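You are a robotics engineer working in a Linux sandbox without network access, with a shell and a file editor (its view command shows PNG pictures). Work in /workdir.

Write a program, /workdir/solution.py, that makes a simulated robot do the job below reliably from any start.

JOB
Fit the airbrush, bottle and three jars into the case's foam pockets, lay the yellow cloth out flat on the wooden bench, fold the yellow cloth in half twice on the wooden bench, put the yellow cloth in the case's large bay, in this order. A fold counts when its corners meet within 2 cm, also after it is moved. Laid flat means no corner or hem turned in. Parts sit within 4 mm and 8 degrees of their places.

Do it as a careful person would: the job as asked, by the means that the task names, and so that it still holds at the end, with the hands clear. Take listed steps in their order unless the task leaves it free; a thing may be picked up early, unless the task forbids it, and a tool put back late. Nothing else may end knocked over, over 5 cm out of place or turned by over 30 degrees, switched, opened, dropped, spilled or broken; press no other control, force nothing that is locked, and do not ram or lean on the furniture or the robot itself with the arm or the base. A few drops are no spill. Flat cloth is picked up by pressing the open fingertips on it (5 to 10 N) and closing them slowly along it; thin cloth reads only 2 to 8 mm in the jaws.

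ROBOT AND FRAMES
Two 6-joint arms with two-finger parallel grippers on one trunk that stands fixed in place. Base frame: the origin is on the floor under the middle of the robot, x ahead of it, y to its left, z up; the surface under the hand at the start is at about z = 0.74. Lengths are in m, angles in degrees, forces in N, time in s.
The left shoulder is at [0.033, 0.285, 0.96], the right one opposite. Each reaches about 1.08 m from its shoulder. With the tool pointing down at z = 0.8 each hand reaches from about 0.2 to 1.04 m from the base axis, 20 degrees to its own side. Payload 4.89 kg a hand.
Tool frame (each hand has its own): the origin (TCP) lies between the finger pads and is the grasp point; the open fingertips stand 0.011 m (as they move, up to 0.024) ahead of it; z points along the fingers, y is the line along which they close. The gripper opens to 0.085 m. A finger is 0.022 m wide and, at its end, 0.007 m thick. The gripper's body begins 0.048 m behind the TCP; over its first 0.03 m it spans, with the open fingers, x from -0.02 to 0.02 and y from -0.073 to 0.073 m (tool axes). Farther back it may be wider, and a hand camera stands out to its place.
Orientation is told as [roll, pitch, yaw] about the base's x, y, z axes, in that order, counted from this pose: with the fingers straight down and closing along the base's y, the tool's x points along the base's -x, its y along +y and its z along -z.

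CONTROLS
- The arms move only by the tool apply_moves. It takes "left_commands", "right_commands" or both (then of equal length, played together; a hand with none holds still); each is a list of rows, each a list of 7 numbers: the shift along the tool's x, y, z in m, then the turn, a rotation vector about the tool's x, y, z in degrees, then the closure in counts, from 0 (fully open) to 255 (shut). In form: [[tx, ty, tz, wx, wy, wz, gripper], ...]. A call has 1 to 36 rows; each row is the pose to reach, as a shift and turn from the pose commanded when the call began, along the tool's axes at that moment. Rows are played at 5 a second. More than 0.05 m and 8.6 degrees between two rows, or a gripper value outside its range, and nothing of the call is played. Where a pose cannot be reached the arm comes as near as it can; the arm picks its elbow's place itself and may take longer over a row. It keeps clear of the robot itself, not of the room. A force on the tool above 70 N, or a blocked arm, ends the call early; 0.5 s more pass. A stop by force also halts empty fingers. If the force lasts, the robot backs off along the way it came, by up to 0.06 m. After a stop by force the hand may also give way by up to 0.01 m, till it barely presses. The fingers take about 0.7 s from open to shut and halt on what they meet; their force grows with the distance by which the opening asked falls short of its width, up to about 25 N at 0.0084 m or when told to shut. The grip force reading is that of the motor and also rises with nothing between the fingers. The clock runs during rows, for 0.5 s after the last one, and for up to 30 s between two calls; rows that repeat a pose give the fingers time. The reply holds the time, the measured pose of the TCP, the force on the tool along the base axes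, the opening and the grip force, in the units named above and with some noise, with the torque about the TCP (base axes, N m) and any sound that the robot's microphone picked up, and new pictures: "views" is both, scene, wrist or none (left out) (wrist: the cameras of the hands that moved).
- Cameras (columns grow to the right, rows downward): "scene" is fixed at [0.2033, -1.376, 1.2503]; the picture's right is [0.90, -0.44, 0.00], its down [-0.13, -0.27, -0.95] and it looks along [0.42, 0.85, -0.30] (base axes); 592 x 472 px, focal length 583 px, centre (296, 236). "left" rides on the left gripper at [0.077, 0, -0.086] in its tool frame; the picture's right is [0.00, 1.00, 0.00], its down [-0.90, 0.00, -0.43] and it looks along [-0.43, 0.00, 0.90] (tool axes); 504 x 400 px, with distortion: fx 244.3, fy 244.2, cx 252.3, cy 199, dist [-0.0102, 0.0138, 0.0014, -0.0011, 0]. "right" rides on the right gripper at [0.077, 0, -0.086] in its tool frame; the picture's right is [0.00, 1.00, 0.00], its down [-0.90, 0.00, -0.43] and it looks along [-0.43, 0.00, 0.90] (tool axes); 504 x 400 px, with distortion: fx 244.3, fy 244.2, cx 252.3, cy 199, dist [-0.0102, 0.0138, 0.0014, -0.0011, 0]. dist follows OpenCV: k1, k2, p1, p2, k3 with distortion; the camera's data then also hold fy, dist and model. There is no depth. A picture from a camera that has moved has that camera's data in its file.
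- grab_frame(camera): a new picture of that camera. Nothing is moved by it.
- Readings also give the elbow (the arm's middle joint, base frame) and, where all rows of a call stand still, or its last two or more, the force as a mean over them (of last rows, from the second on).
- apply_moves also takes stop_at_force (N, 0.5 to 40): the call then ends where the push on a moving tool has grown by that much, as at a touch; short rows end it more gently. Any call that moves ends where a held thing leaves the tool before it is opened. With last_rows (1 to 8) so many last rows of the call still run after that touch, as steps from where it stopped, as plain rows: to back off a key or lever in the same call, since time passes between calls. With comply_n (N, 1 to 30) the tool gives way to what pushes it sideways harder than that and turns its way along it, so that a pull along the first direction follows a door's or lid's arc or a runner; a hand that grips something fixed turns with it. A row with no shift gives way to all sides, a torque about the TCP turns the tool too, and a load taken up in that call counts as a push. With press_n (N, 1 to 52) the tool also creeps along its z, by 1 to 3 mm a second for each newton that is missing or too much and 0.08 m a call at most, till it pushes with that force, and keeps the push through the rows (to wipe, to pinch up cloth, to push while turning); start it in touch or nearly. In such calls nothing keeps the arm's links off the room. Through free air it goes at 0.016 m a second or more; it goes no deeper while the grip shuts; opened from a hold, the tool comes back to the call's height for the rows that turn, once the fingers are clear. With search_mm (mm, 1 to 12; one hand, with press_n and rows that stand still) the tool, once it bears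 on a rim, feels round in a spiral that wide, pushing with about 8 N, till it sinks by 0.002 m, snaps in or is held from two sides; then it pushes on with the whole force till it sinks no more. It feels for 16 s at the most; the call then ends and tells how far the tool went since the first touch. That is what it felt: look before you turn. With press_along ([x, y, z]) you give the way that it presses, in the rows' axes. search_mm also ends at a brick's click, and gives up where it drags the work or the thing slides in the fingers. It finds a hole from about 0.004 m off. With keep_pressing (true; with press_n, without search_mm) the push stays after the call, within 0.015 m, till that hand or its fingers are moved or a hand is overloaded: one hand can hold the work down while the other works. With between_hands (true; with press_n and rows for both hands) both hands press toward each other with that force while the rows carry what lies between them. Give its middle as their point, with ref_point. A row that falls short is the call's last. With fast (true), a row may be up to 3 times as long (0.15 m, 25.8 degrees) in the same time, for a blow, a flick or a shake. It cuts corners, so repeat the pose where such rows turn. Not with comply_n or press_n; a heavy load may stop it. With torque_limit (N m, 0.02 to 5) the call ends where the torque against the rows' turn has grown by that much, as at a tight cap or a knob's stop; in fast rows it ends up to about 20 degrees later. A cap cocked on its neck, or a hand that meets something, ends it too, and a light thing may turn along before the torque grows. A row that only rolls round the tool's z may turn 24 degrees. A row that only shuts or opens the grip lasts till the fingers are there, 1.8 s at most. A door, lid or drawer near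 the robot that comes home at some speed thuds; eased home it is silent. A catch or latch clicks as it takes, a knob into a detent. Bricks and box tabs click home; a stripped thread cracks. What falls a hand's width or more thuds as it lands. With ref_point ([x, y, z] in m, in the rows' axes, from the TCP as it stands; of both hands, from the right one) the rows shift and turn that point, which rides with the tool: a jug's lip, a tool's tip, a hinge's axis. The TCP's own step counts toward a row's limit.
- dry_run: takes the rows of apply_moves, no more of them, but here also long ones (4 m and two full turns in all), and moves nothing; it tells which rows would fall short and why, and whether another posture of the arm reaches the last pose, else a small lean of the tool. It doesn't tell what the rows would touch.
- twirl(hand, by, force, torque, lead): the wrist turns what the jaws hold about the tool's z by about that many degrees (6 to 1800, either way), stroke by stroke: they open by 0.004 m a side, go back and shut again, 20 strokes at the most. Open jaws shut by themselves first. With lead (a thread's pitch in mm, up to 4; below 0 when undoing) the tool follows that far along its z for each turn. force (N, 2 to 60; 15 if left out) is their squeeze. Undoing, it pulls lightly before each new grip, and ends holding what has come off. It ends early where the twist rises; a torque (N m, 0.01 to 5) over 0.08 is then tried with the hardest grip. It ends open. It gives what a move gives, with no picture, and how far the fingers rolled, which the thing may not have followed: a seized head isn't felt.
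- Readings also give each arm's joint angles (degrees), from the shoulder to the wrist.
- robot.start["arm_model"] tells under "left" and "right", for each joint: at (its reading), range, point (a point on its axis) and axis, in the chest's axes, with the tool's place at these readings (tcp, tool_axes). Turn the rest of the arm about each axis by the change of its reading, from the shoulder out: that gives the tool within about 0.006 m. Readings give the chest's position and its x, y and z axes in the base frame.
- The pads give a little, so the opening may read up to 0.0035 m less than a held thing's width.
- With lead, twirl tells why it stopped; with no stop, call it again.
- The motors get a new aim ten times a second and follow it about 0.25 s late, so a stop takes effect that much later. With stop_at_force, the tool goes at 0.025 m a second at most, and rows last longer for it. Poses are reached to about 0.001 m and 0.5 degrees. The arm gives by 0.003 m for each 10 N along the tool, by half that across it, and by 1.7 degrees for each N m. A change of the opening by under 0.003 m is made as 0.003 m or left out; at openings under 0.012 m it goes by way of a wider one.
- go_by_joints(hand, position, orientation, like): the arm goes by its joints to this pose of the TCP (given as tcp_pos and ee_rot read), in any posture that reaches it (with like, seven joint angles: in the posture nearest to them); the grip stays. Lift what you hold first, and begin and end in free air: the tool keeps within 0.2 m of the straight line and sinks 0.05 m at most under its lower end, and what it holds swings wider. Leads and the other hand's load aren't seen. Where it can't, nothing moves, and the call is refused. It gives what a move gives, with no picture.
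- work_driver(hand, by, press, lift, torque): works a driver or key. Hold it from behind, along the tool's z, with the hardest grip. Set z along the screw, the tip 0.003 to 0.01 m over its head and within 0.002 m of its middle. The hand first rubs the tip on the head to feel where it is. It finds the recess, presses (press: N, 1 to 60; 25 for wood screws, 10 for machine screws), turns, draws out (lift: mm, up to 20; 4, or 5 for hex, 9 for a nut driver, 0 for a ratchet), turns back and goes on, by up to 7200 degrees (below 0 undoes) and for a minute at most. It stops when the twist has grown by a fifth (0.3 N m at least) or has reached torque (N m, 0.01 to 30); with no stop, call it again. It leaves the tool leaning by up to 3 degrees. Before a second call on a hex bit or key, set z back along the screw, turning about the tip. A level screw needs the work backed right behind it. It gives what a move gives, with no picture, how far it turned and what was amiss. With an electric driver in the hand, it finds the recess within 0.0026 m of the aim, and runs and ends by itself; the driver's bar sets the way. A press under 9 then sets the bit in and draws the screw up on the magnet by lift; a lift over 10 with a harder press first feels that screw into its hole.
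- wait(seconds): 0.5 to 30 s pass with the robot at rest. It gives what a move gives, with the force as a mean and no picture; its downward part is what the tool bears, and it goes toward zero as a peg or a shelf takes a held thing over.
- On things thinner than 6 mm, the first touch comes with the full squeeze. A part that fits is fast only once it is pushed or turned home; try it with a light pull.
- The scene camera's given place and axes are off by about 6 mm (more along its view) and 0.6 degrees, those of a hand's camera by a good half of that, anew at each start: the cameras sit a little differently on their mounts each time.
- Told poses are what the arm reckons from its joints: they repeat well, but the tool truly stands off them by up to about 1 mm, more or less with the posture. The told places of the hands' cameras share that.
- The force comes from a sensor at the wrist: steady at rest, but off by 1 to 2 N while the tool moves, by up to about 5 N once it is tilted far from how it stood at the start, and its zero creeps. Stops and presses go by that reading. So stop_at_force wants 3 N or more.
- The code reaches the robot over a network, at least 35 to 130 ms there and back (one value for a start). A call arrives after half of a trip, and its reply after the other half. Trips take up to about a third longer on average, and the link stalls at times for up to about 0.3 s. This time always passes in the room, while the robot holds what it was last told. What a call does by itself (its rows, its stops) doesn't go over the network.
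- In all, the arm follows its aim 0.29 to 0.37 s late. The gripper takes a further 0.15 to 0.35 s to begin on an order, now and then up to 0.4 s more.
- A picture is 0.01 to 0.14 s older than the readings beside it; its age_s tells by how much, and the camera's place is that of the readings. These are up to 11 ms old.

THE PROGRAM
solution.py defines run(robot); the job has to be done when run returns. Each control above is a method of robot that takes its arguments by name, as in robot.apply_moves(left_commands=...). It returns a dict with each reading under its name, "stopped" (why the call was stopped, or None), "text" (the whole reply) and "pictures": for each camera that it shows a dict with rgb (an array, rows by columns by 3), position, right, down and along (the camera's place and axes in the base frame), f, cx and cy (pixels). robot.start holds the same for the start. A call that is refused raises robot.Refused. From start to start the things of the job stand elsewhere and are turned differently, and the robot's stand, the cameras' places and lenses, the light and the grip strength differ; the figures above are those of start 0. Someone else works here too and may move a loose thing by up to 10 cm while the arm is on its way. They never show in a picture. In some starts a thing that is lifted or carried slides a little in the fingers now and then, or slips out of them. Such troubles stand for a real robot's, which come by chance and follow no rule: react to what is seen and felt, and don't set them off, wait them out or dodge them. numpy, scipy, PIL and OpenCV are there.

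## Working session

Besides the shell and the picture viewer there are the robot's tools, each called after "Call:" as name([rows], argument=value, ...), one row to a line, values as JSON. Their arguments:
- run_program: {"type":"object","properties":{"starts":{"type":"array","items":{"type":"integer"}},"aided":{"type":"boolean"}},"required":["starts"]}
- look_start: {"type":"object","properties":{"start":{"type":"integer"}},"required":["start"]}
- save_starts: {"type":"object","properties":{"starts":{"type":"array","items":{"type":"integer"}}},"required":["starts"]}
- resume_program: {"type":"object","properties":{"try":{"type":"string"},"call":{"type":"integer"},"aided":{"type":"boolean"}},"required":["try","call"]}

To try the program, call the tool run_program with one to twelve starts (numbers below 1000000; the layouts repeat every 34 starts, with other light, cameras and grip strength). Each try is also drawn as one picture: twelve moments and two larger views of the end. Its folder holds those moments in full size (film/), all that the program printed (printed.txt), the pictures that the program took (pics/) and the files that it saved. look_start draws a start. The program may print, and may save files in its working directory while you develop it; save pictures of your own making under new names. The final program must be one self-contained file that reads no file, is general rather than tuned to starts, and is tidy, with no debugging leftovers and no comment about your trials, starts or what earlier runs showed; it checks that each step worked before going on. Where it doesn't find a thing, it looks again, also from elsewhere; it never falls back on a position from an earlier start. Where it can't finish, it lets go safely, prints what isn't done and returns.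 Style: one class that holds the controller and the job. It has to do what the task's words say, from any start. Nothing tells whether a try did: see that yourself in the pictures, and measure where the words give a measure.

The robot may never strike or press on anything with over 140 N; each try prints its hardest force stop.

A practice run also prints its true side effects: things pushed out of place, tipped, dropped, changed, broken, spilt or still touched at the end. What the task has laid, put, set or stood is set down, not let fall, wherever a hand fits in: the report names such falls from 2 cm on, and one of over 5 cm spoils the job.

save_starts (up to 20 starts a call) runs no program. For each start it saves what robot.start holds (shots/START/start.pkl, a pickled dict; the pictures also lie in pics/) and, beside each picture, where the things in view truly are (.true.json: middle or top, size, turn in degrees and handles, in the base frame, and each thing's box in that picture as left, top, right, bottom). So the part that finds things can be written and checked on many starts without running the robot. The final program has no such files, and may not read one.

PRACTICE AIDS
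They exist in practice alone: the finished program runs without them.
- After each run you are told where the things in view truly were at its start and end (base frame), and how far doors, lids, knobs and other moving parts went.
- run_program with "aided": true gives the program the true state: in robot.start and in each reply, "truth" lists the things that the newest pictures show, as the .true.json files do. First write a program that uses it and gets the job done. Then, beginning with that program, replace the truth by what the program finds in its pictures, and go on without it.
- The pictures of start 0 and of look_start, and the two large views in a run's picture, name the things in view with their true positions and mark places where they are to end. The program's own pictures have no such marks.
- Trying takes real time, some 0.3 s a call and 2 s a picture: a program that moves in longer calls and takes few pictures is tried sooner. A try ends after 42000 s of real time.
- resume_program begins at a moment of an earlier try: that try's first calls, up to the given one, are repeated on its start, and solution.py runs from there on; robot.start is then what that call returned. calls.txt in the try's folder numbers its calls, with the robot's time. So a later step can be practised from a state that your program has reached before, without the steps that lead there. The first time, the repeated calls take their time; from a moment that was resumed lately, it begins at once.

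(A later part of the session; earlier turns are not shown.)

```bash
cd /workdir && cat src/09_shape.py src/70_air.py
```

```text
def yellowness(view):
    """How much of each pixel the yellow cloth fills, from 0 to 1."""
    mask, pale = yellow(view) & view.seen, 1 - np.exp(view.blue)
    if mask.sum() < 100:
        return np.zeros(mask.shape)
    return np.maximum(np.clip(pale / np.median(pale[mask]), 0, 1) * grown(mask, 2), ~grown(~mask, 2))


def cloth_shape(views, z, around, reach=0.33):
    """The cloth's outline on a level, near a place; None where the views don't show it.

    The rim's points are in order; those that border on what is hidden aren't sure."""
    grid = np.stack(np.mgrid[-reach:reach:SHAPE_STEP, -reach:reach:SHAPE_STEP, 0:1], axis=-1)[:, :, 0] + at_height(around, 0)
    level = from_above(views, yellowness, z, grid)
    found = patches(np.nan_to_num(level) > 0.5, 0.001 / SHAPE_STEP ** 2)
    if not found:
        return None
    mask = ndimage.binary_fill_holes(found[0])
    column, row = max(cv2.findContours(mask.astype(np.uint8), cv2.RETR_EXTERNAL, cv2.CHAIN_APPROX_NONE)[0], key=len)[:, 0].T
    hidden = grown(np.pad(np.isnan(level), 1, constant_values=True), 3)[1:-1, 1:-1]
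    rim = ndimage.gaussian_filter1d(grid[row, column], 0.8, axis=0, mode="wrap")
    return Record(rim=rim, sure=~hidden[row, column], inner=grid[mask], middle=grid[mask].mean(axis=0), area=mask.sum() * SHAPE_STEP ** 2,
                  shade=lambda points: np.log(from_above(views, lambda view: view.light, z, points)))


def tips(shape):
    """The outline's pointed places: each with its direction, its angle, and how straight its two sides are."""
    rim, count = shape.rim, len(shape.rim)
    near, far = (int(length / SHAPE_STEP / 1.1) for length in (0.008, 0.04))
    before, after = np.roll(rim, far, axis=0) - rim, np.roll(rim, -far, axis=0) - rim
    bulge = np.cross(before, after)[:, 2] * np.sign(np.cross(rim - shape.middle, before)[:, 2].sum())
    angle = np.degrees(np.arctan2(bulge, (before * after).sum(axis=1))) % 360 + 1e-6 * np.arange(count)
    found = []
    for k in np.flatnonzero((angle < 135) & (angle == ndimage.minimum_filter1d(angle, 2 * far + 1, mode="wrap")) & shape.sure):
        sides = [rim[(k + way * np.arange(near, far + near)) % count] for way in (-1, 1)]
        ways = [unit(side[-4:].mean(axis=0) - side[:4].mean(axis=0)) for side in sides]
        crooked = max(np.abs(np.cross(side - side.mean(axis=0), way)[:, 2]).max() for side, way in zip(sides, ways))
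        crossing = meet([side.mean(axis=0) for side in sides], ways)[0]
        blunt = float(np.linalg.norm(rim - crossing, axis=1).min())
        found.append(Record(p=crossing if blunt < 0.008 else rim[k], out=-unit(ways[0] + ways[1]), angle=degrees_between(*ways),
                            flaw=blunt + 2 * crooked))
    return found


def bounds(shape):
    """The rectangle that the outline follows best: its middle, axes and size, and how far the outline strays from it."""
    points = shape.rim[shape.sure]
    middle, size, yaw = cv2.minAreaRect((1000 * shape.rim[:, :2]).astype(np.float32))
    box = lambda x: box_at(x[:2], x[2], x[3:], 0)
    x = optimize.least_squares(lambda x: outside(box(x), points), [*np.divide(middle, 1000), yaw, *np.divide(size, 1000)],
                               loss="soft_l1", f_scale=0.001, x_scale=[1, 1, 300, 1, 1]).x
    axes, strays = turn(UP, x[2]), outside(box(x), points)
    corners = at_height(x, 0) + np.array([(1, 1, 0), (-1, 1, 0), (-1, -1, 0), (1, -1, 0)]) * [x[3], x[4], 0] / 2 @ axes.T
    return Record(middle=at_height(x, 0), axes=axes, size=x[3:] + SHAPE_STEP, corners=corners, excess=float(strays.max()), lack=float(-strays.min()),
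                  blunt=np.linalg.norm(points - corners[:, None], axis=2).min(axis=1))


def nearest_side(box, way):
    """The direction from a rectangle's middle to the side that lies most that way, and how far off that side is."""
    k = int(np.argmax(np.abs(way @ box.axes[:, :2])))
    return box.axes[:, k] * np.sign(way @ box.axes[:, k]), box.size[k] / 2


def hanging_tip(views, rise):
    """The lowest corner of hanging cloth, from views all round in axes whose z points down; None where they don't show it.

    Gives its length, the place to take it so far above its tip, and the level direction in which it lies there."""
    masks = [(patches(yellow(view) & view.seen, 1500) or [None])[0] for view in views]
    if any(mask is None for mask in masks):
        return None
    sights = [rays(view, np.argwhere(mask)[:, ::-1]) for view, mask in zip(views, masks)]
    origins = np.array([view.origin for view in views])
    lowest = np.array([unit(d[d[:, 2] > d[:, 2].max() - 0.005].mean(axis=0)) for d in sights])
    misses = lambda p: np.linalg.norm(np.cross(p - origins, lowest), axis=1)
    groups = [list(group) for size in (2, 3, 4) for group in itertools.combinations(range(len(views)), size)]
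    tip = min((meet(origins[group], lowest[group])[0] for group in groups), key=lambda p: np.minimum(misses(p), 0.009).sum() + 0.1 * misses(p).sum())
    across, middles, widths = [], [], []
    for origin, d in zip(origins, sights):
        ahead = unit((tip - origin) * [1, 1, 0])
        points = origin + d * ((tip - origin) @ ahead / (d @ ahead))[:, None] - tip
        across.append(np.cross(UP, ahead))
        band = np.append(points[(np.abs(points[:, 2] + rise) < 0.002) & (np.abs(points @ across[-1]) < 0.06)] @ across[-1], 0)
        middles.append((band.max() + band.min()) / 2)
        widths.append(np.ptp(band))
    x, y, _ = np.transpose(across)
    _, even, odd = np.linalg.lstsq(np.c_[np.ones(len(x)), x * x - y * y, 2 * x * y], np.square(widths), rcond=None)[0]
    return Record(length=tip[2], grip=tip + np.linalg.lstsq(across, middles, rcond=None)[0] - rise * UP,
                  along=toward(heading([even, odd]) / 2), miss=float(np.sort(misses(tip))[-2]))


def roughness(tip):
    return tip.flaw + 2e-4 * abs(tip.angle - 90)


def sides(shape):
    """The outline's sides from corner to corner, each with how far it is from being one whole, flat hem."""
    found = []
    for a, b in itertools.combinations(tips(shape), 2):
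        length, line = norm(a.p - b.p), unit(b.p - a.p)
        if 0.25 < length < 0.36 and 55 < degrees_between(a.out, b.out) < 125:
            inward = np.cross(UP, line) * np.sign(np.cross(UP, line) @ (shape.middle - a.p))
            along, inside = ((shape.rim - a.p) @ np.transpose([line, inward])).T
            bow = np.abs(inside[(np.abs(along - length / 2) < length / 2 - 0.03) & (inside < 0.07)]).max(initial=0)
            band = a.p + np.moveaxis(np.mgrid[0.008:length - 0.008:0.003, 0.006:0.045:0.003], 0, -1) @ [line, inward]
            steps = np.abs(np.diff(ndimage.gaussian_filter(shape.shade(band), [2, 0.6]), axis=1))
            ruffle = np.nan_to_num(steps, nan=0.02).max(axis=1).mean()
            fault = (max(abs(length - 0.334) - 0.004, 0) + 0.3 * max(ruffle - 0.017, 0) + 0.3 * max(bow - 0.004, 0)
                     + sum(max(tip.flaw - 0.006, 0) + 4e-4 * max(abs(tip.angle - 90) - 4, 0) for tip in (a, b)))
            found.append(Record(ends=(a, b), middle=(a.p + b.p) / 2, inward=inward, length=length, fault=fault))
    return found


def crossings(shape, point, way):
    """Where a line through a point crosses the outline, ahead and behind."""
    near = shape.rim[np.abs((shape.rim - point) @ np.cross(UP, way)) < 0.012]
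    offsets = (near - point) @ way
    return point + np.outer([np.median(np.append(offsets[side * offsets > 0], 0)) for side in (1, -1)], way)


def neat(shape, folds, slack):
    """Whether the outline is that of the cloth lying flat, or folded so many times; slack widens what is let pass."""
    box = bounds(shape)
    off = np.sort(box.size) / (CLOTH_SIDE * np.array([(1, 1), (0.5, 1), (0.5, 0.5)][folds]) + 0.004) - 1
    if folds:
        return bool(off.max() < 0.042 * slack and off.min() > -0.058 * slack and max(box.excess, box.lack) < 0.014 * slack)
    return bool(np.abs(off).max() < 0.035 * slack and max(box.excess, box.lack) < 0.008 * slack and box.blunt.max() < 0.011 * slack)


def rim_of(corners):
    """Points round a level polygon, and a few within it."""
    corners = np.c_[corners, np.zeros(len(corners))]
    return np.vstack([corners, (corners + corners.mean(axis=0)) / 2, along_lines(np.stack([corners, np.roll(corners, -1, axis=0)], axis=1), 0.03)[0]])


def oblong(behind, length, width):
    return rim_of([(-behind, width / 2), (-behind, -width / 2), (length - behind, -width / 2), (length - behind, width / 2)])


def squared(pose, line):
    """A pose turned about the vertical, the shorter way, till its jaws close square to a line."""
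    return pose[0], turn(UP, wrap(2 * (heading(line) - heading(pose[1][:, 0]))) / 2) @ pose[1]


def moved(stands, shift):
    return {hand: (p + shift, R) for hand, (p, R) in stands.items()}


def on_edge(edge, R, out, lean, opening=0.0):
    """The pose of a hand that is leaned toward out, with the end of its other side's pad at edge."""
    axes = turn(np.cross(UP, out), lean) @ R
    return edge - axes @ [0, -np.sign(R[:, 1] @ out) * opening / 2, finger_reach(opening)], axes


    # ------------------------------------------------------------------ the cloth in the air

    def side_poses(self, hand, point, pitches):
        """Headings and axes in which a hand may come at a hanging point, the easiest first."""
        ahead = heading(point - self.arms[hand].base)
        for swing, pitch in itertools.product((0, 15, -15, 30, -30, 45, 60), pitches):
            course = ahead - self.side(hand) * swing
            yield toward(course), tool(0, pitch, course)

    def side_room(self, hand, p, R, margin=4.0):
        """The same as room, for a hand that points sideways, whose wrist also has to keep off the robot's body."""
        arm = self.arms[hand]
        return min(self.room(hand, p, R, margin), norm((p - arm.hand * R[:, 2] - arm.base)[:2]) - 0.255)

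    def station(self, holder):
        """A place high over free bench to hang the cloth, and a pose from which the other hand sees it there."""
        hand = OTHER[holder]
        grid = self.bench_grid(0.02)
        grid = grid[self.within_reach(holder, grid, 0.36, 0.69) & self.within_reach(hand, grid, 0.55, 0.9)]
        merit = (np.minimum(self.free(grid, 0.02), 0.14) + np.minimum(self.free(grid, 0.05, edge=False), 0.17)
                 - 0.15 * np.abs(grid[:, 1] + 0.1 * self.side(hand)) - 0.05 * self.within_reach(hand, grid, 0.0, 0.64))
        for spot in grid[np.argsort(-merit)]:
            place = spot + HANG_HEIGHT * UP
            if self.room(holder, place, tool(yaw=-90 * self.side(holder)), margin=3.0) < 0:
                continue
            for course, R in self.side_poses(hand, place, (-62, -52)):
                p = spot + 0.22 * UP - 0.29 * course - R @ CAMERA_PLACE
                if self.room(hand, p, R) > 0.02:
                    return place, (p, R)
        raise Trouble("there is no room to hang the cloth up")

    def keep_hold(self, hands):
        if not all(self.opening(hand) > HOLDS_CLOTH for hand in hands):
            raise Trouble("the cloth has slipped out of the jaws")

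    def find_tip(self, holder):
        """Hangs the cloth up and spins it before the other hand's camera; gives its lowest corner in the holder's axes."""
        hand = OTHER[holder]
        place, viewpoint = self.station(holder)
        spins = [tool(yaw=heading(place - self.arms[holder].base) - self.side(holder) * spin) for spin in (145, 100, 55, 10)]
        p, R = self.pose(hand)
        self.closure[hand] = 0
        ways = [{holder: [self.pose(holder), (place, spins[0])], hand: [(p + [0, 0.05 * self.side(hand), 0], R), *via, viewpoint]}
                for via in ([], [(viewpoint[0], upright(viewpoint[1]))])]
        self.move(max(ways, key=lambda way: self.leeway(self.plan(way, 0.22)) > 0), turn_speed=42)
        self.cloth_at = at_height(place, self.top)
        for drop in (0.0, 0.11, 0.2):
            self.go(holder, place - drop * UP, spins[0])
            self.rest(1.0)
            self.keep_hold([holder])
            views = [in_tool_axes(self.look(hand), self.pose(holder))]
            if (yellow(views[0]) & views[0].seen).sum() > 4500:
                break
        for R in spins[1:]:
            self.go(holder, place - drop * UP, R, turn_speed=42)
            self.keep_hold([holder])
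            views.append(in_tool_axes(self.look(hand), self.pose(holder)))
        tip = hanging_tip(views, 0.022)
        if tip is None or not 0.12 < tip.length < 0.5:
            raise Trouble("the hanging cloth isn't to be seen")
        return tip

    def take_tip(self, holder, tip):
        """The free hand comes at the hanging corner edge-on and takes it by its faces; False where it misses."""
        hand, p = OTHER[holder], self.pose(holder)[0]
        best = None
        for order, (course, axes) in enumerate(self.side_poses(hand, p, (-70, -60))):
            for way, height, away in itertools.product((tip.along, -tip.along), (0.14, 0.11, 0.17, 0.22), (0.0, 0.06, 0.12)):
                yaw = heading(course) - heading(TOOL_DOWN @ way)
                place, spun = at_height(p + away * unit(p - self.arms[hand].base), self.top + height + tip.grip[2]), tool(yaw=yaw)
                target = place + spun @ tip.grip
                before = target - 0.095 * course
                gap = min(self.room(holder, place, spun, margin=2.0), self.room(hand, target, axes), self.side_room(hand, before, axes, margin=6.0))
                merit = (min(gap, 0.02) - 2e-4 * order - 5e-5 * abs(wrap(yaw + 90 * self.side(holder))) - 0.1 * max(way @ tip.grip, 0)
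                         - 0.03 * away)
                if best is None or merit > best[0]:
                    best = (merit, place, spun, target, before, axes)
        _, place, spun, target, before, axes = best
        self.move({holder: [(place, spun)], hand: [(before, axes)]}, turn_speed=40)
        self.rest(1.0)
        self.go(hand, target, axes, speed=0.12)
        self.jaws([hand], 0.0, rows=2)
        if self.opening(hand) > HOLDS_CLOTH:
            return True
        self.jaws([hand], FULL_OPENING)
        self.go(hand, before)
        return False

    def level_hands(self, low, goals):
        """Swings the hand that holds the lower end up round the other one, till both are at their goals."""
        high = OTHER[low]
        start = {hand: self.pose(hand) for hand in HANDS}
        first, last = start[low][0] - start[high][0], goals[low][0] - goals[high][0]
        ways = {hand: self.between(hand, start[hand], goals[hand])[0] for hand in HANDS}
        targets = {hand: [] for hand in HANDS}
        for t in (0.25, 0.5, 0.75, 1.0):
            p, R = ways[high](t)
            line = unit(unit(first) * np.cos(t * np.pi / 2) + unit(last) * np.sin(t * np.pi / 2))
            targets[high].append((p, R))
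            targets[low].append((p + line * (norm(first) + t * (norm(last) - norm(first)) - 0.02 * np.sin(t * np.pi)),
                                 ways[low](t)[1]))
        return self.move(targets, speed=0.2, turn_speed=42)

    def abreast(self, middle, span):
        """Both hands side by side and pointing down, their cameras outward."""
        return {hand: (middle + [0, self.side(hand) * span / 2, 0], tool(yaw=-90 * self.side(hand))) for hand in HANDS}

    def span(self):
        return norm(self.pose("left")[0] - self.pose("right")[0])

    def stretch(self):
        """Draws the cloth taut between the hands, gently."""
        for rows in (9, 8, 8, 8):
            self.keep_hold(HANDS)
            (p, R), span = self.pose("left"), self.span()
            self.play({"left": [(p, R)] * rows}, press_n=3, press_along=[float(v) for v in R.T @ unit(p - self.pose("right")[0])])
            if self.span() < span + 0.012:
                break
        self.keep_hold(HANDS)

    def find_diagonal(self, holder):
        """Passes the hanging cloth from hand to hand, by its lowest corner, till the hands hold two opposite corners."""
        by_corner = False
        for _ in range(7):
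            tip = self.find_tip(holder)
            if self.take_tip(holder, tip):
                self.level_hands(OTHER[holder], self.abreast(self.cloth_at + 0.38 * UP, max(self.span() - 0.025, 0.17)))
                if by_corner and tip.length > 0.38 and min(map(self.opening, HANDS)) > HOLDS_CLOTH:
                    return self.stretch()
                if self.opening(OTHER[holder]) > HOLDS_CLOTH:
                    self.jaws([holder], FULL_OPENING, rows=2)
                    holder, by_corner = OTHER[holder], True
        raise Trouble("the cloth's corners weren't found")
```

```bash
cd /workdir && cat src/dev.py exp/c8.py exp/r4.py; cat tools/build.py
```

```text
import pickle, time, sys, os, json
LOG = open('dev.txt', 'w', buffering=1)
PK = open('log2.pkl', 'wb')
_print = print
def say(*a): _print(*a, file=LOG)
def print(*a, **k): say('PRINT', *a); _print(*a, **k)
np.set_printoptions(precision=4, suppress=True, linewidth=200)
mm = lambda v: np.round(1000 * np.asarray(v, float), 1)
class Tap:
    def __init__(s, robot, job): s.r, s.j, s.start, s.Refused, s.n = robot, job, robot.start, robot.Refused, 0; s.spent = {}
    def __getattr__(s, name):
        f = getattr(s.r, name)
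        def g(**k):
            s.n += 1; t = time.time()
            if t - s.j.t0 > s.j.limit: raise SystemError('real time is up')
            out = f(**k); s.spent[name] = s.spent.get(name, 0) + time.time() - t
            if name == 'grab_frame': s.j.frame = out
            return out
        return g
class Dev(Job):
    def __init__(s, robot):
        s.log = []; s.t0 = time.time(); s.limit = 1800
        super().__init__(Tap(robot, s))
        s.T = robot.start.get('truth')
    def look(s, camera, tag=''):
        v = super().look(camera)
        s.T = s.frame.get('truth', s.T)
        v.index = len(s.log); tag = tag or ' '.join(sys._getframe(k).f_code.co_name for k in (1, 2, 3) if sys._getframe(k).f_code.co_name[0] != '<')
        tag = tag.replace('look ', '')
        pic = {k: x for k, x in s.frame['pictures'][camera].items() if k != 'rgb'}
        e = dict(cam=camera, tag=tag, pic=pic, truth=s.frame.get('truth'), mount=s.mount[camera], wood=s.wood.get(camera), call=s.robot.n,
                 reading={k: x for k, x in s.reading.items() if k not in ('pictures', 'text', 'arm_model', 'truth')})
        s.log.append(tag); pickle.dump(e, PK); PK.flush()
        say('  look', v.index, camera, tag, 'call', s.robot.n)
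        return v
    def play(s, poses, closures=None, **o):
        lee = s.leeway(poses)
        ok = super().play(poses, closures, **o)
        r = s.reading
        say('   [%d %.0f/%.0f]' % (s.robot.n, r['clock'], time.time() - s.t0), ' | '.join(f"{h[0]} {r[h+'_tcp_pos']} {r[h+'_ee_rot']} w={r[h+'_gripper_width']} F={r[h+'_ft_force']}" + (f" T={r[h+'_torque']}" if 'press_n' in o else '') for h in poses), sys._getframe(1).f_code.co_name, sys._getframe(2).f_code.co_name, 'lee %.3f' % lee, (r['stopped'] or '')[:70],
              *[l[:200] for l in r['text'].split('\n') if 'out of reach' in l or 'sound' in l or 'heard' in l or 'search' in l])
        return ok
    def true(s, name):
        return [o for o in (s.T or []) if o['name'] == name]
    def versus(s, part):
        T = s.true({'jar': 'mixing jar', 'bottle': 'cleaner bottle', 'airbrush': 'airbrush'}[part.kind.name]); m = middle_of(part)
        txt = f'{part.kind.name} {getattr(part,"score",0):.2f} at {m.round(3)} tilt {degrees_between(part.R[:,2],UP):.0f}'
        if T:
            o = min(T, key=lambda o: norm(m - o['centre'])); txt += f' err {mm(m - o["centre"])} true tilt {o["tilt"]}'
        return txt
    def inspect(s, point):
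        f = super().inspect(point); say('INSPECT', point.round(3), [s.versus(p) for p in f]); return f
    def search_parts(s, n):
        super().search_parts(n); say('SEARCH', n, [s.versus(p) for p in s.parts])
    def note_case(s, views, guess, *tries):
        ok = super().note_case(views, guess, *tries); T = s.true('airbrush case')
        say('CASE', ok, *([s.case[0], heading(s.case[1][:, 0])] if ok else []), *([mm(s.case[0][:2] - T[0]['centre'][:2]), round(wrap(heading(s.case[1][:, 0]) - T[0]['yaw']), 1)] if T and ok else [])); return ok
    def take(s, part, grip):
        say('TAKE', s.versus(part), grip.hand, 'slant', grip.slant, 'gap %.3f' % grip.gap); super().take(part, grip); say('TOOK', s.opening(grip.hand))
    def lower(s, hand, pose):
        d = super().lower(hand, pose); say('LOWER', mm(d), s.force(hand)); return d
    def misfit(s, index, views):
        part = super().misfit(index, views); say('SITS', index, part and s.versus(part)); return part
    def stands_empty(s, index, views):
        e = super().stands_empty(index, views)
        if e: say('EMPTY', index)
        return e
    def corners(s):
        c = s.true('yellow cloth')
        return np.array(c[0]['own_corners']) if c and 'own_corners' in c[0] else None
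    def state(s):
        """true measures: sides, diagonals, pair gaps, spread"""
        C = s.corners()
        if C is None: return None
        d = lambda i, k: norm(C[i] - C[k]); sides = np.array([d(i, (i + 1) % 4) for i in range(4)]); diag = np.array([d(0, 2), d(1, 3)])
        pairs = min(sides[[0, 2]], sides[[1, 3]], key=max)
        return Record(C=C, sides=sides, diag=diag, pairs=pairs, spread=max(*sides, *diag), open=s.true('yellow cloth')[0].get('lies_open'))
    def tell(s, tag):
        t = s.state()
        if t: say('TRUE', tag, 'open', t.open, 'sides', mm(t.sides).round(), 'diag', mm(t.diag).round(), 'z', mm(t.C[:, 2] - .74).round(), 'spread %.0f' % (1000 * t.spread), *([mm(t.C - [*t.C.mean(0)[:2], .74]).round().astype(int).tolist()] if t.spread < .08 else []))
    def near(s, hands):
        C = s.corners()
        if C is None: return ''
        out = []
        for h in hands:
            p, R = s.pose(h); k = int(np.linalg.norm(C - p, axis=1).argmin()); out.append(f'{h[0]} c{k} {mm((C[k] - p) @ R).round()} w={mm(s.opening(h))}')
        return ' | '.join(out)
    def see_cloth(s, *a, **k):
        sh = super().see_cloth(*a, **k); b = bounds(sh)
        say('SHAPE', len(s.log) - 1, 'area %.2f sure %.2f' % (sh.area / CLOTH_SIDE ** 2, sh.sure.mean()), 'size', mm(b.size), 'ex %.1f lack %.1f' % (1000 * b.excess, 1000 * b.lack), 'blunt', mm(b.blunt),
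            'tips', [(round(t.angle), round(1000 * t.flaw)) for t in tips(sh)])
        s.tell('seen'); return sh
    def find_tip(s, holder):
        t = super().find_tip(holder); C = s.corners(); p, R = s.pose(holder)
        say('TIP', holder, 'len %.3f miss %.3f' % (t.length, t.miss), 'grip', mm(t.grip).round(), 'along %.0f' % heading(t.along), *(['true', mm((C[C[:, 2].argmin()] - p) @ R).round(), s.near([holder])] if C is not None else [])); return t
    def take_tip(s, holder, tip):
        ok = super().take_tip(holder, tip); say('TOOKTIP', ok, [mm(s.opening(h)) for h in HANDS]); return ok
    def stretch(s):
        super().stretch(); say('STRETCH %.3f' % s.span())
    def pinch(s, grips, opening, force=8):
        ok = super().pinch(grips, opening, force); s.look(list(grips)[-1], 'pinched')
        say('PINCH', sys._getframe(1).f_code.co_name, ok, [(h[0], mm(g[0][:2]).round().tolist(), round(heading(g[1][:, 1]))) for h, g in grips.items()], s.near(grips) or ['w=%.1f' % mm(s.opening(h)) for h in grips]); return ok
    def scoop(s, stands, out, layers):
        ok = super().scoop(stands, out, layers); w = ['w=%.1f' % mm(s.opening(h)) for h in stands]
        for h in stands: s.look(h, 'scooped'); s.rel('scooped', h)
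        say('PINCH', 'scoop', ok, [(h[0], mm(g[0][:2]).round().tolist()) for h, g in stands.items()], 'out %.0f' % heading(out), *w); return ok
    def rel(s, tag, hand):
        C = s.corners(); p, R = s.pose(hand)
        if C is not None: say('REL', tag, hand, 'w', mm(s.opening(hand)), mm((C - p) @ R).round().tolist(), 'spread %.0f' % (1000 * s.state().spread))
    def pat(s, place, out, slide):
        h = min(HANDS, key=lambda hand: norm(s.pose(hand)[0] - place)); s.rise(HANDS); s.look(h, 'released'); s.tell('released'); super().pat(place, out, slide)
    def plan_stow(s, box, spines):
        plan = super().plan_stow(box, spines)
        if sys._getframe(1).f_code.co_name == 'stow': say('STOW', plan and (list(plan.stands), 'way %.0f out %.0f' % (heading(plan.way), heading(plan.out))))
        return plan
    def drag(s, lay):
        say('DRAG', sys._getframe(1).f_code.co_name, list(lay.hold), 'end', lay.end[:2], 'out %.0f swing %.0f lean %d gap %.3f' % (lay.out, lay.swing, lay.lean, getattr(lay, 'gap', 0)))
        s.why = sys._getframe(1).f_code.co_name; super().drag(lay)
        if s.why != 'open_out': s.look(list(lay.hold)[0], 'dragged'); s.tell('dragged')
    def carry_to(s, goals):
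        ok = super().carry_to(goals)
        if sys._getframe(1).f_code.co_name == 'drag' and s.why == 'fold_once': s.look('scene', 'hanging'); s.tell('hanging')
        return ok
    def land(s, hands, back=0.0):
        super().land(hands, back); s.look(hands[0], 'landed')
    def smooth_out(s, out):
        say('SMOOTH outer_only False'); super().smooth_out(out)
    def tug(s, shape, side):
        m = s.cloth_at; ok = super().tug(shape, side); say('TUG', ok, 'way %.0f led %.0f fault %.0f by %.0f' % (heading(-side.inward), heading(s.led), 1000 * side.fault, 1000 * norm(s.cloth_at - m))); return ok
    def spread(s, corners, shape, depth):
        say('SIDES', [(round(heading(-x.inward)), round(1000 * x.fault)) for x in s.best_sides(shape)], 'try', round(heading(corners['left'].p + corners['right'].p - 2 * shape.middle)))
        return super().spread(corners, shape, depth)
    def push(s, name, away):
        m = s.boxes[name].middle; super().push(name, away); say('PUSH', name, mm(s.boxes[name].middle - m))
    def cloth(s, cam='scene', tag=''):
        s.look(cam, tag); c = s.true('yellow cloth')[0]
        say('CLOTH', tag, {k: c[k] for k in c if k not in ('name', 'box', 'corners')})
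        return np.array(c['own_corners'])
    def save(s):
        say('TIME', round(time.time() - s.t0), {k: round(v) for k, v in s.robot.spent.items()}, 'cpu', round(time.process_time()), 'pictures', len(s.log))
        import resource; say('MEM', resource.getrusage(0).ru_maxrss // 1000)


def run(robot):
    j = Dev(robot)
    try:
        experiment(j)
    except Exception as e:
        import traceback; say(traceback.format_exc()); print('ERR', repr(e)[:120])
    finally:
        j.save()

import traceback
_neat = neat
def neat(shape, folds, slack):
    seen, t = _neat(shape, folds, slack), JOB.state()
    good = bool(t) and [np.abs(t.sides - .33).max() < .009 and np.abs(t.diag - .4667).max() < .016, t.pairs.max() < .02, t.spread < .025][folds]
    say('NEAT', folds, round(slack, 2), 'seen', seen, 'true', good)
    return seen
def experiment(j):
    global JOB; JOB = j; j.limit = 7500
    j.calibrate()
    try: j.pack()
    except Trouble as t:
        print('pack failed', t); j.put_down()
        for k, part in enumerate(j.parts): j.boxes[f'part{k}'] = part_box(part)
    print('packed', round(j.reading['clock']), round(time.time() - j.t0))
    for k in range(3):
        try:
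            if k == 0: j.make_room()
            j.put_cloth_away(); break
        except (SystemError, Trouble): raise
        except Exception: say(traceback.format_exc()); print('bug'); j.put_down()
    t = j.state(); print('stowed', round(j.reading['clock']), round(time.time() - j.t0), t and mm(t.spread))
    try: j.check_all()
    except Trouble as t: print('check', t)
    j.put_down(); j.travel(j.others_parked({}), brisk=True)

def restore(j, run='025_start41'):
    f = open(f'/workdir/runs/{run}/log2.pkl', 'rb'); L = []
    try:
        while 1: L.append(pickle.load(f))
    except EOFError: pass
    T = {}
    for e in L[:89]:
        if e['wood'] is not None: j.wood[e['cam']] = e['wood']; j.mount[e['cam']] = e['mount']
        T.update({o['name']: o for o in e['truth'] or []})
    b = T['wooden bench']['top']; j.bench = Record(near=b[0] - .395, far=b[0] + .395, left=b[1] + .595, right=b[1] - .595)
    o = T['airbrush case']; j.case = at_height(o['centre'], .74), turn(UP, o['yaw']); j.boxes = {'case': box_at(j.case[0], o['yaw'], CASE_SIZE, .74 + CASE_SIZE[2])}
    o = T['airbrush board']; j.boxes['board'] = box_at(o['centre'], o['yaw'], BOARD_SIZE, .748); j.boxes['shirt'] = box_at([b[0] + .11, b[1] + .387], 0, [.25, .26], .792, .1)
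    j.packed = set(range(5)); j.note_packed(); j.cloth_at = at_height(T['yellow cloth']['centre'], .74); j.why = 'fold'; j.T = list(T.values())
def peek(j, point, course, hand='right', high=.085):
    best = None
    for swing, pitch, far in itertools.product((0, -15, 15, -30, -45), (-45, -35), (.3, .34)):
        R = tool(0, pitch, course + swing); p = at_height(point, .74 + high) - far * toward(course + swing) - R @ CAMERA_PLACE
        if j.room(hand, p, R) > .008: best = p, R; break
    j.holding = hand; j.travel({hand: best}, brisk=True, opening=FULL_OPENING)
def snap(j, tag, cam='right'):
    j.look(cam, tag); C = j.corners()
    if C is not None: print(tag, '%.0f' % (1000 * j.state().spread), mm(C - [*C.mean(0)[:2], .74]).round().astype(int).tolist() if j.state().spread < .09 else '', C.mean(0)[:2].round(3))
def strip(j):
    C = j.corners(); k = np.argsort(C[:, 0]); a = unit((C[k[2:]].mean(0) - C[k[:2]].mean(0)) * [1, 1, 0]); b = np.cross(UP, a); b *= np.sign(b @ (j.cloth_at - C.mean(0)))
    return at_height(C.mean(0), 0) + .083 * b, a, b
def seen(j, tag, folds=0):
    sh = j.see_cloth(.3 if folds == 2 else .41); b = bounds(sh); t = j.state()
    print(tag, '#%d %.2f' % (len(j.log) - 1, sh.area / CLOTH_SIDE ** 2), mm(b.size).round(), 'ex %.0f lack %.0f blunt %.0f' % (1000 * b.excess, 1000 * b.lack, 1000 * b.blunt.max()), neat(sh, folds, 1), mm(t.sides).round(), mm(t.diag).round(), 'free %.0f' % (1000 * j.free(sh.rim).min()))
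    return sh
_drag = Dev.drag
def drag(s, lay): s.lay = lay; _drag(s, lay)
Dev.drag = drag
def where(j):
    print('  at', mm((j.corners() - j.lay.end) @ turn(UP, j.lay.out)).round().astype(int).tolist(), j.lay.out, j.lay.lean)
def unfold(j):
    S, a, b = strip(j); sh = seen(j, 'strip'); side = max(sides(sh), key=lambda x: x.inward @ b)
    print(any(j.spread(c, sh, .27) for c in j.shared_out(side.ends))); sh = seen(j, 'unfolded'); where(j); return sh
def relay(j, sh, cross=False):
    print(j.lay_again(sh, .1, cross)); sh = seen(j, 'relaid'); where(j); return sh
def flat(j, sh, n=2, **k):
    for _ in range(n):
        if neat(sh, 0, 1) and bounds(sh).size.min() > .328: break
        if not j.draw_flat(sh, **k): print('no draw'); break
        say('DRAWN'); sh = seen(j, 'drawn'); where(j)
    return sh
def finish(j):
    S, a, b = strip(j); sp = j.fold_again(seen(j, 'strip', 1), [b]); sh = seen(j, 'folded', 2); print('spread', mm(j.state().spread))
    j.stow(sh, sp); sh = seen(j, 'stowed', 2); print('spread', mm(j.state().spread), j.in_bay(sh), mm((bounds(sh).middle - j.case[0]) @ j.case[1] - BAY_MIDDLE))
def experiment(j):
    q = open('/workdir/exp/queue.txt').read().strip().split('\n'); open('/workdir/exp/queue.txt', 'w').write('\n'.join(q[1:]))
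    j.limit = 2500; restore(j); print(q[0]); j.look('left', 'start'); exec(q[0], globals(), dict(j=j)); print('real', round(time.time() - j.t0))
"""build.py [experiment]: joins src into solution.py"""
import glob,sys
def source(): return ''.join(open(f).read() for f in sorted(glob.glob('/workdir/src/[0-9]*.py')))
if __name__=='__main__':
    s=source()
    if len(sys.argv)>1: s+=open('/workdir/src/dev.py').read()+open(f'/workdir/exp/{sys.argv[1]}.py').read()
    else: s+='\ndef run(robot):\n    Job(robot).run()\n'
    compile(s,'solution.py','exec'); open('/workdir/solution.py','w').write(s)
```

```bash
cd /workdir && cat src/00_head.py src/09_parts.py
```

```text
"""Packs an airbrush kit into its case, then spreads, folds and stows the yellow cloth."""
import functools
import itertools
from types import SimpleNamespace as Record

import cv2
import numpy as np
from scipy import ndimage, optimize
from scipy.spatial.transform import Rotation

HANDS = ("left", "right")
OTHER = {"left": "right", "right": "left"}
UP = np.array([0.0, 0.0, 1.0])
TOOL_DOWN = np.diag([-1.0, 1.0, -1.0])
FULL_OPENING = 0.0853
CAMERA_PLACE = np.array([0.077, 0.0, -0.086])
HAND_BALLS = np.array([[0.08, 0, -0.095, 0.032], [0.05, 0, -0.125, 0.03], [0, 0.045, -0.06, 0.028],
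                       [0, -0.045, -0.06, 0.028], [0, 0.035, -0.01, 0.022], [0, -0.035, -0.01, 0.022],
                       [0, 0, 0.005, 0.02]])
FINGER_REACH = 0.0238
CLEAR_HEIGHT = 0.15
# Straight pieces of the open gripper's outline as its own camera sees it: one half, tool axes, mm.
GRIPPER_EDGES = np.array([[9.1, -43.1, 9.0, 9.2, -47.8, 9.1], [-10.9, -42.4, -25.7, -10.9, -42.5, 8.4],
                          [-9.1, -42.9, 11.0, 5.4, -42.8, 11.0], [-11.0, -45.4, -27.0, -11.0, -42.3, -27.0],
                          [17.2, -21.7, -58.7, 17.1, -29.1, -50.1], [11.0, -7.2, -49.7, 10.9, -13.6, -49.6],
                          [10.9, -0.6, -51.6, 10.6, -6.0, -50.0], [7.7, -55.1, -9.7, 7.7, -55.1, -24.6],
                          [8.4, -58.4, -32.6, 7.9, -65.3, -34.6]]).reshape(-1, 2, 3) / 1000

BENCH_SIZE = (0.79, 1.19)
BOARD_SIZE = (0.2, 0.24, 0.008)
MAP_STEP, SHAPE_STEP = 0.004, 0.0015
SURVEY_STOPS, SURVEY_HEIGHT = [(0.4, 0.36, -0.16), (0.56, 0.3, -0.24), (0.72, 0.36, -0.16)], 0.33

# The case in its own axes: the origin under its middle, the large bay toward +y.
CASE_SIZE = (0.2386, 0.3426, 0.0315)
BAY_MIDDLE, BAY_SIZE = np.array([0.0, 0.066, 0.004]), (0.232, 0.204)
FOAM_TOP, POCKET_FLOOR = 0.0245, 0.0135
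ROUND_POCKETS = [(0.0838, -0.0677, 0.0199), (0.0239, -0.0657, 0.0164), (-0.0319, -0.0657, 0.0164), (-0.0877, -0.0657, 0.0164)]
AIRBRUSH_POCKET = np.array([
    (-81.7, -138), (-81.7, -121.2), (-52.7, -121.2), (-52.7, -95.8), (-33.1, -95.8), (-33.1, -121.2), (-18.6, -121.2),
    (-18.6, -111.4), (-7, -111.4), (-7, -121.2), (3.1, -121.2), (3.1, -103.7), (30.8, -103.7), (30.8, -121.2),
    (71.8, -121.2), (71.8, -138), (30.8, -138), (30.8, -155.5), (3.1, -155.5), (3.1, -138), (-3, -138), (-3, -163.5),
    (-22.9, -163.5), (-22.9, -138)]) / 1000

CASE_SHARE = 0.32
PACK_STEPS = 26

CLOTH_SIDE = 0.33
HANG_HEIGHT = 0.52
HOLDS_CLOTH = 0.0007
CLOTH_STEPS, STRICT_STEPS = 36, 16
PINCH = 0.05
HEM_IN, SIDE_IN, FOLD_IN = 0.014, 0.016, 0.022
# Scooping up the edge of folded cloth: how far in the inner finger pins it, the jaws' opening, how high that finger stands
# over the outer one, the greatest lean, the push, and the least opening at which the jaws hold all layers.
TWO_LAYERS = Record(inset=0.036, opening=0.044, thick=0.002, lean=8, force=10, held=0.003)
FOUR_LAYERS = Record(inset=0.064, opening=0.074, thick=0.0033, lean=7, force=11, held=0.0057)
TURNING_LEAN, PAT_OPENING = 40, 0.066
MOST_PUSH = 0.038


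class Trouble(Exception):
    """A step that can't be done."""


def unit(v):
    v = np.asarray(v, float)
    return v / max(np.linalg.norm(v), 1e-12)


def norm(v):
    return float(np.linalg.norm(v))


def wrap(degrees):
    return (degrees + 180.0) % 360.0 - 180.0


def turn(axis, degrees):
    return Rotation.from_rotvec(unit(axis) * degrees, degrees=True).as_matrix()


def tool(roll=0.0, pitch=0.0, yaw=0.0):
    """Tool axes (as columns) for an orientation as the robot tells it."""
    return Rotation.from_euler("xyz", [roll, pitch, yaw], degrees=True).as_matrix() @ TOOL_DOWN


def heading(v):
    return float(np.degrees(np.arctan2(v[1], v[0])))


def upright(R):
    return tool(yaw=heading(-R[:, 0]))


def toward(degrees):
    return np.array([np.cos(np.radians(degrees)), np.sin(np.radians(degrees)), 0.0])


def at_height(p, z):
    return np.array([p[0], p[1], z], float)


def finger_reach(opening):
    """How far the fingertips stand ahead of the TCP."""
    return float(np.interp(opening, [0, 0.02, 0.04, 0.055, 0.07, FULL_OPENING], [FINGER_REACH, 0.0237, 0.0225, 0.0202, 0.0165, 0.011]))


def angle_about(axis, a, b):
    """Angle from a to b round the axis."""
    a, b = a - axis * (a @ axis), b - axis * (b @ axis)
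    return float(np.degrees(np.arctan2(axis @ np.cross(a, b), a @ b)))


def gap_between(balls, others):
    return float(np.min(np.linalg.norm(balls[:, None, :3] - others[None, :, :3], axis=2) - balls[:, 3:] - others[:, 3]))


def box_at(middle, yaw, size, top, rounding=0.0):
    return Record(middle=at_height(middle, 0), yaw=yaw, half=np.array(size[:2]) / 2 - rounding, top=top, rounding=rounding)


def outside(box, points):
    """Level distance of points from an upright box, below zero inside it."""
    local = np.abs((np.asarray(points)[..., :2] - box.middle[:2]) @ turn(UP, box.yaw)[:2, :2]) - box.half
    return np.linalg.norm(np.maximum(local, 0), axis=-1) + np.minimum(local.max(axis=-1), 0) - box.rounding


def placed(frame, pose):
    """A pose that is given in a frame's axes, in the axes that the frame is given in."""
    return frame[0] + frame[1] @ pose[0], frame[1] @ pose[1]


def relative(frame, pose):
    return frame[1].T @ (pose[0] - frame[0]), frame[1].T @ pose[1]


def backed(pose, distance):
    """A tool pose, drawn back along the fingers."""
    return pose[0] - distance * pose[1][:, 2], pose[1]


def lifted(pose, height):
    return pose[0] + height * UP, pose[1]


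def per_hand(steps):
    """Each hand's list of poses, from steps that have a pose for every hand."""
    return {hand: [step[hand] for step in steps] for hand in steps[0]}


def degrees_between(a, b):
    return float(np.degrees(np.arccos(np.clip(unit(a) @ unit(b), -1, 1))))


def solid(origin, axis, *profile):
    """A body of revolution; each row of the profile gives a height and a radius, in mm, and the colour from there on."""
    axis = np.array(axis, float)
    first = unit(np.cross(axis, [0.3, 0.5, 0.8]))
    return Record(origin=np.array(origin) / 1000, axes=np.column_stack([first, np.cross(axis, first), axis]),
                  profile=np.array([row[:2] for row in profile]) / 1000, colours=[row[2] for row in profile])


JAR = Record(name="jar", mark="dark", mark_at=np.array([0, 0, 0.042]), mark_size=0.024, radius=0.016, length=0.046,
             grip_at=np.array([0, 0, 0.02]), hang=0.048, solids=[
    solid((0, 0, 0), UP, (0, 0, "white"), (0, 13.5, "white"), (3, 16, "white"), (33, 16, "white"), (36, 15.3, "dark"),
          (45.2, 15.3, "dark"), (46, 14.5, "dark"), (46, 0, None))])
BOTTLE = Record(name="bottle", mark="blue", mark_at=np.array([0, 0, 0.078]), mark_size=0.02, radius=0.0195, length=0.084,
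                grip_at=np.array([0, 0, 0.036]), hang=0.062, solids=[
    solid((0, 0, 0), UP, (0, 0, "white"), (0, 16.5, "white"), (3, 19.5, "label"), (55, 19.5, "white"), (68.5, 11, "blue"),
          (83.2, 11, "blue"), (84, 10.2, "blue"), (84, 0, None))])
AIRBRUSH = Record(name="airbrush", mark="red", mark_at=np.array([0.042, 0, 0]), mark_size=0.03, radius=0.007, length=0.15,
                  grip_at=np.array([0.022, 0, 0]), hang=0.032, solids=[
    solid((0, 0, 0), (1, 0, 0), (-75, 0, "chrome"), (-75, 2, "chrome"), (-52, 6.2, "chrome"), (14.5, 6.2, "red"), (35, 5.9, "red"),
          (57, 4.6, "red"), (74, 2.6, "red"), (75, 0, None)),
    solid((-37.3, 0, 0), (0, 1, 0), (6, 3.3, "chrome"), (21, 7.2, "chrome"), (33, 7.2, "chrome"), (33, 0, None)),
    solid((-7.3, 0, 0), (0, -1, 0), (6, 4.8, "chrome"), (16, 4.8, "chrome"), (16, 7, "chrome"), (25.5, 7, "chrome"),
          (25.5, 3.7, "chrome"), (32, 3.7, "chrome"), (32, 0, None))])
KINDS = (AIRBRUSH, BOTTLE, JAR)
# On the dark foam a jar is known by its white body.
JAR_ON_FOAM = Record(**{**vars(JAR), "mark": "white", "mark_at": np.array([0, 0, 0.017]), "mark_size": 0.03})
PLACES = [(AIRBRUSH, np.array([-0.005, -0.1296, POCKET_FLOOR + AIRBRUSH.radius]))] + [
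    (JAR if k else BOTTLE, np.array([x, y, POCKET_FLOOR])) for k, (x, y, _) in enumerate(ROUND_POCKETS)]
RING = np.array([toward(a) for a in range(0, 360, 15)])


def part_outline(kind, eye):
    """The edges of a part that are seen from the eye, by colour: points, and ways that have the colour on their right."""
    found = []
    for body in kind.solids:
        e = body.axes.T @ (eye - body.origin)
        (h, r), runs = body.profile.T, np.diff(body.profile, axis=0)
        bands = runs / np.linalg.norm(runs, axis=1, keepdims=True)
        faces = bands[:, :1] * (RING @ e - r[:-1, None]) - bands[:, 1:] * (e[2] - h[:-1, None]) > 0
        edges = []
        for k, (up, out) in enumerate(bands):
            for end, other, sign in ((k, k - 1, 1), (k + 1, k + 1, -1)):
                if 0 <= other < len(bands):
                    border = body.colours[other] != body.colours[k] and "label" not in (body.colours[other], body.colours[k])
                    ring = RING[faces[k] & (~faces[other] | border)][::1 if r[end] > 0.01 else 2]
                    edges.append((k, r[end] * ring + h[end] * UP, ring[:, [1, 0, 2]] * [-1, 1, 0], sign * (out * ring + up * UP)))
            cosine = (up * r[k] + out * (e[2] - h[k])) / max(up * norm(e[:2]), 1e-9)
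            count = int(runs[k, 0] / 0.003)
            if count and abs(cosine) < 1:
                t = (np.arange(count)[:, None] + 0.5) / count
                for side in (1, -1):
                    ray = toward(heading(e) + side * np.degrees(np.arccos(cosine)))
                    edges.append((k, (r[k] + t * runs[k, 1]) * ray + (h[k] + t * runs[k, 0]) * UP,
                                  np.tile(out * ray + up * UP, (count, 1)), np.tile(out * UP - up * ray, (count, 1))))
        points, ways, inward = (np.vstack([edge[n] for edge in edges]) for n in (1, 2, 3))
        ways *= np.sign((np.cross(points - e, ways) * inward).sum(axis=1, keepdims=True))
        found.append((body.origin + points @ body.axes.T, ways @ body.axes.T,
                      np.concatenate([np.full(len(edge[1]), body.colours[edge[0]], "U6") for edge in edges])))
    points, ways, colours = (np.concatenate(column) for column in zip(*found))
    sight = points[:, None] + np.arange(0.004, 0.08, 0.004)[:, None] * unit(eye - points.mean(axis=0))
    clear = np.ones(len(points), bool)
    for body in kind.solids:
        x, y, z = ((sight - body.origin) @ body.axes).T
        clear &= ~(np.hypot(x, y) < np.interp(z, *body.profile.T, left=0, right=0) - 0.0015).any(axis=0)
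    return {colour: (points[clear & (colours == colour)], ways[clear & (colours == colour)]) for colour in np.unique(colours[clear])}


def add_marks(view):
    """Gives a view, for each of the parts' colours, an image that is high on it, and one that tells where it may be."""
    if not hasattr(view, "marks"):
        red, green, blue = (cv2.GaussianBlur(view.rgb.astype(np.float32), (0, 0), 0.6) / view.exposure).transpose(2, 0, 1)
        grey = tinted(view, "grey") ** 0.3
        pale = 0.7 * green + 1.3 * (view.blue - view.red)
        marks = {"dark": (-1.5 * green, cv2.dilate(grey * (view.light < 0.62), disc(2))), "white": (blue, grey * (view.light > 0.45)),
                 "chrome": (pale, grey), "label": (pale, (view.blue - view.red > 0.15) * 1.0),
                 "blue": (1.3 * (blue - red), tinted(view, "blue") ** 0.3), "red": (1.5 * (red - green), tinted(view, "red") ** 0.3)}
        view.marks = {name: (np.where(view.seen, level, np.nan), likely) for name, (level, likely) in marks.items()}
    return view


def pick(image, pixels):
    """The image's values at the nearest pixels; NaN outside it."""
    column, row = np.moveaxis(np.rint(pixels).astype(int), -1, 0)
    inside = (row >= 0) & (row < image.shape[0]) & (column >= 0) & (column < image.shape[1])
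    return np.where(inside, image[row * inside, column * inside], np.nan)


def part_scores(kind, views, places, R):
    """How well the views show a part, turned as given, at each of several places; 1 at best."""
    sums, counts = {}, {}
    for view in views:
        middle = places.mean(axis=0)
        wide = max(1.5, 0.002 * view.fx / norm(view.origin - middle))
        for colour, (points, ways) in part_outline(kind, R.T @ (view.origin - middle)).items():
            level, likely = view.marks[colour]
            across = wide * edge_normals(view, middle + points @ R.T, ways @ R.T)[1]
            pixels = project(view, places[:, None] + points @ R.T)
            step = pick(level, pixels + across) - pick(level, pixels - across)
            good = np.clip((np.abs(step) if colour == "chrome" else step) / 0.2, -0.5, 1) * pick(likely, pixels + across)
            length = np.linalg.norm(np.cross(ways @ R.T, unit(view.origin - middle)), axis=1) ** 2
            sums[colour] = sums.get(colour, 0) + np.nansum(good * length, axis=1)
            counts[colour] = counts.get(colour, 0) + np.isfinite(good) @ length
    return (sum(sums.values()) / (sum(counts.values()) + 6) + sums.get(kind.mark, 0) / (counts.get(kind.mark, 0) + 3)) / 2


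def right_colours(kind, views, p, R):
    """How well a part's upper faces show their colours in the views, from 0 to 1."""
    tests = {"dark": lambda view: (tinted(view, "grey") > 0.2) & (view.light < 0.62),
             "white": lambda view: (tinted(view, "grey") > 0.05) & (view.light > 0.8),
             "blue": lambda view: tinted(view, "blue") > 0.05, "red": lambda view: view.red > 0.3}
    found = {}
    for body in kind.solids:
        for (h, r), (up, out), colour in zip(body.profile, np.diff(body.profile, axis=0), body.colours):
            normals = (up * RING - out * UP) @ (R @ body.axes).T / np.hypot(up, out)
            if colour in tests and np.hypot(up, out) > 0.006:
                for view, share in itertools.product(views, (0.35, 0.5, 0.65)):
                    points = p + (body.origin + ((r + share * out) * RING + (h + share * up) * UP) @ body.axes.T) @ R.T
                    pixels = project(view, points[(normals[:, 2] > 0.6) & (normals @ unit(view.origin - p) > 0.6)])
                    pixels = pixels[pick(view.seen, pixels) == 1]
                    colours = Record(**{name: pick(getattr(view, name), pixels) for name in ("red", "blue", "light")})
                    found.setdefault(colour, []).extend(tests[colour](colours))
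    return float(np.clip(min([2.5 * np.mean(hits) - 0.6 for hits in found.values() if hits], default=1), 0, 1))


def mark_spots(kind, view, top):
    """Pixels at which a view shows a patch like the part's lid, cap or handle, the most telling first."""
    if kind.mark in ("dark", "white"):
        image = tinted(view, "grey") ** 0.5 * np.clip((0.62 - view.light if kind.mark == "dark" else view.light - 0.7) / 0.25, 0, 1)
    else:
        image = tinted(view, kind.mark)
    size = 0.3 * kind.mark_size * view.fx / (view.origin[2] - top)
    image = (image * view.seen).astype(np.float32)
    blobs = cv2.GaussianBlur(image, (0, 0), 0.7 * size) - cv2.GaussianBlur(image, (0, 0), 2.2 * size)
    peaks = np.argwhere((blobs > 0.08) & (blobs == ndimage.maximum_filter(blobs, int(4 * size) | 1)))
    return peaks[np.argsort(-blobs[tuple(peaks.T)])][:, ::-1].astype(float)


def resting_turns(kind):
    """The ways in which a part may rest, each with the height of its origin over what it rests on."""
    if kind is AIRBRUSH:
        return [(turn(UP, yaw) @ turn([1, 0, 0], roll), kind.radius) for yaw in range(0, 360, 6) for roll in (0, 180)]
    lying = [(turn(UP, yaw) @ turn([0, 1, 0], 90), kind.radius) for yaw in range(0, 360, 10)]
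    return lying + [(np.eye(3), 0.0)]


def refine_part(kind, views, p, R, spread=(0.004, 0.004, 0.004, 2.0)):
    """Fits a part's pose to the edges in the views."""
    centre = kind.mark_at / 2
    for reaches in ((4, 2), (2, 2)):
        outlines = [(view, part_outline(kind, R.T @ (view.origin - p))) for view in views]
        middle, axes = p + R @ centre, R

        def pose(x):
            turned = Rotation.from_rotvec(x[3:], degrees=True).as_matrix() @ axes
            return middle + x[:3] - turned @ centre, turned

        def model(x):
            q, S = pose(x)
            return [(view, view.marks[colour][0], q + points @ S.T, ways @ S.T)
                    for view, outline in outlines for colour, (points, ways) in outline.items()]

        p, R = pose(fit_edges(model, np.zeros(6), [*spread, spread[3], 6.0], reaches, faint=0.05).numbers)
    return Record(kind=kind, p=p, R=R, score=float(part_scores(kind, views, p[None], R)[0]) * right_colours(kind, views, p, R))


def middle_of(part):
    return part.p + part.R[:, 2] * (0 if part.kind is AIRBRUSH else part.kind.length / 2)


def lying(part):
    return part.kind is not AIRBRUSH and part.R[2, 2] < 0.7


def part_box(part):
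    kind, middle = part.kind, middle_of(part)
    if kind is AIRBRUSH:
        return box_at(middle, heading(part.R[:, 0]), (kind.length, 0.066), middle[2] + kind.radius, 0.02)
    if lying(part):
        return box_at(middle, heading(part.R[:, 2]), (kind.length, 2 * kind.radius), middle[2] + kind.radius, 0.005)
    return box_at(middle, 0, (2 * kind.radius,) * 2, middle[2] + kind.length / 2, kind.radius)


def part_bodies(part):
    """A part as convex bodies, a little larger than it is."""
    return [part.p + (body.origin + np.vstack([(r + 0.002) * RING + h * UP for h, r in body.profile]) @ body.axes.T) @ part.R.T
            for body in part.kind.solids]


def find_parts(kind, views, top, wanted):
    """All parts of a kind that the views show at places that are wanted, the surest first."""
    views = [add_marks(view) for view in views]
    around = np.stack(np.mgrid[-3:4, -3:4, 0:1], axis=-1).reshape(-1, 3) * (0.003 if kind is AIRBRUSH else 0.002)
    parts = []
    for view in views:
        spots = [px for px in mark_spots(kind, view, top) if wanted(on_plane(view, px, top + 0.03))][:8]
        for pixel in spots:
            if any(norm(project(view, part.p + part.R @ kind.mark_at) - pixel) < 6 and part.score > 0.6 for part in parts):
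                continue
            guesses = []
            for R, height in resting_turns(kind):
                mark = on_plane(view, pixel, top + 0.004 + height + (R @ kind.mark_at)[2])
                scores = part_scores(kind, [view], mark - R @ kind.mark_at + around, R)
                guesses.append((scores.max(), mark + around[scores.argmax()], R))
            best = None
            for _, mark, R in sorted(guesses, key=lambda guess: -guess[0])[:3] + guesses[-1:]:
                line = (view.origin - mark) / (view.origin[2] - mark[2])
                places = (mark - R @ kind.mark_at + np.arange(-0.004, 0.046, 0.003)[:, None, None] * line + around[::2] / 2).reshape(-1, 3)
                scores = part_scores(kind, views, places, R) - 0.5 * (places[:, 2] - places[:, 2].min())
                if best is None or scores.max() > best[0]:
                    best = (scores.max(), places[scores.argmax()], R)
            if best[0] > 0.25:
                parts.append(refine_part(kind, views, *best[1:]))
    return distinct(parts)


def distinct(parts):
    """The parts that are sure enough and not in the place of a surer one, the surest first."""
    kept = []
    for part in sorted(parts, key=lambda part: -part.score):
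        if part.score > 0.5 and all(outside(part_box(other), middle_of(part)) > 0.008 for other in kept):
            kept.append(part)
    return kept
```

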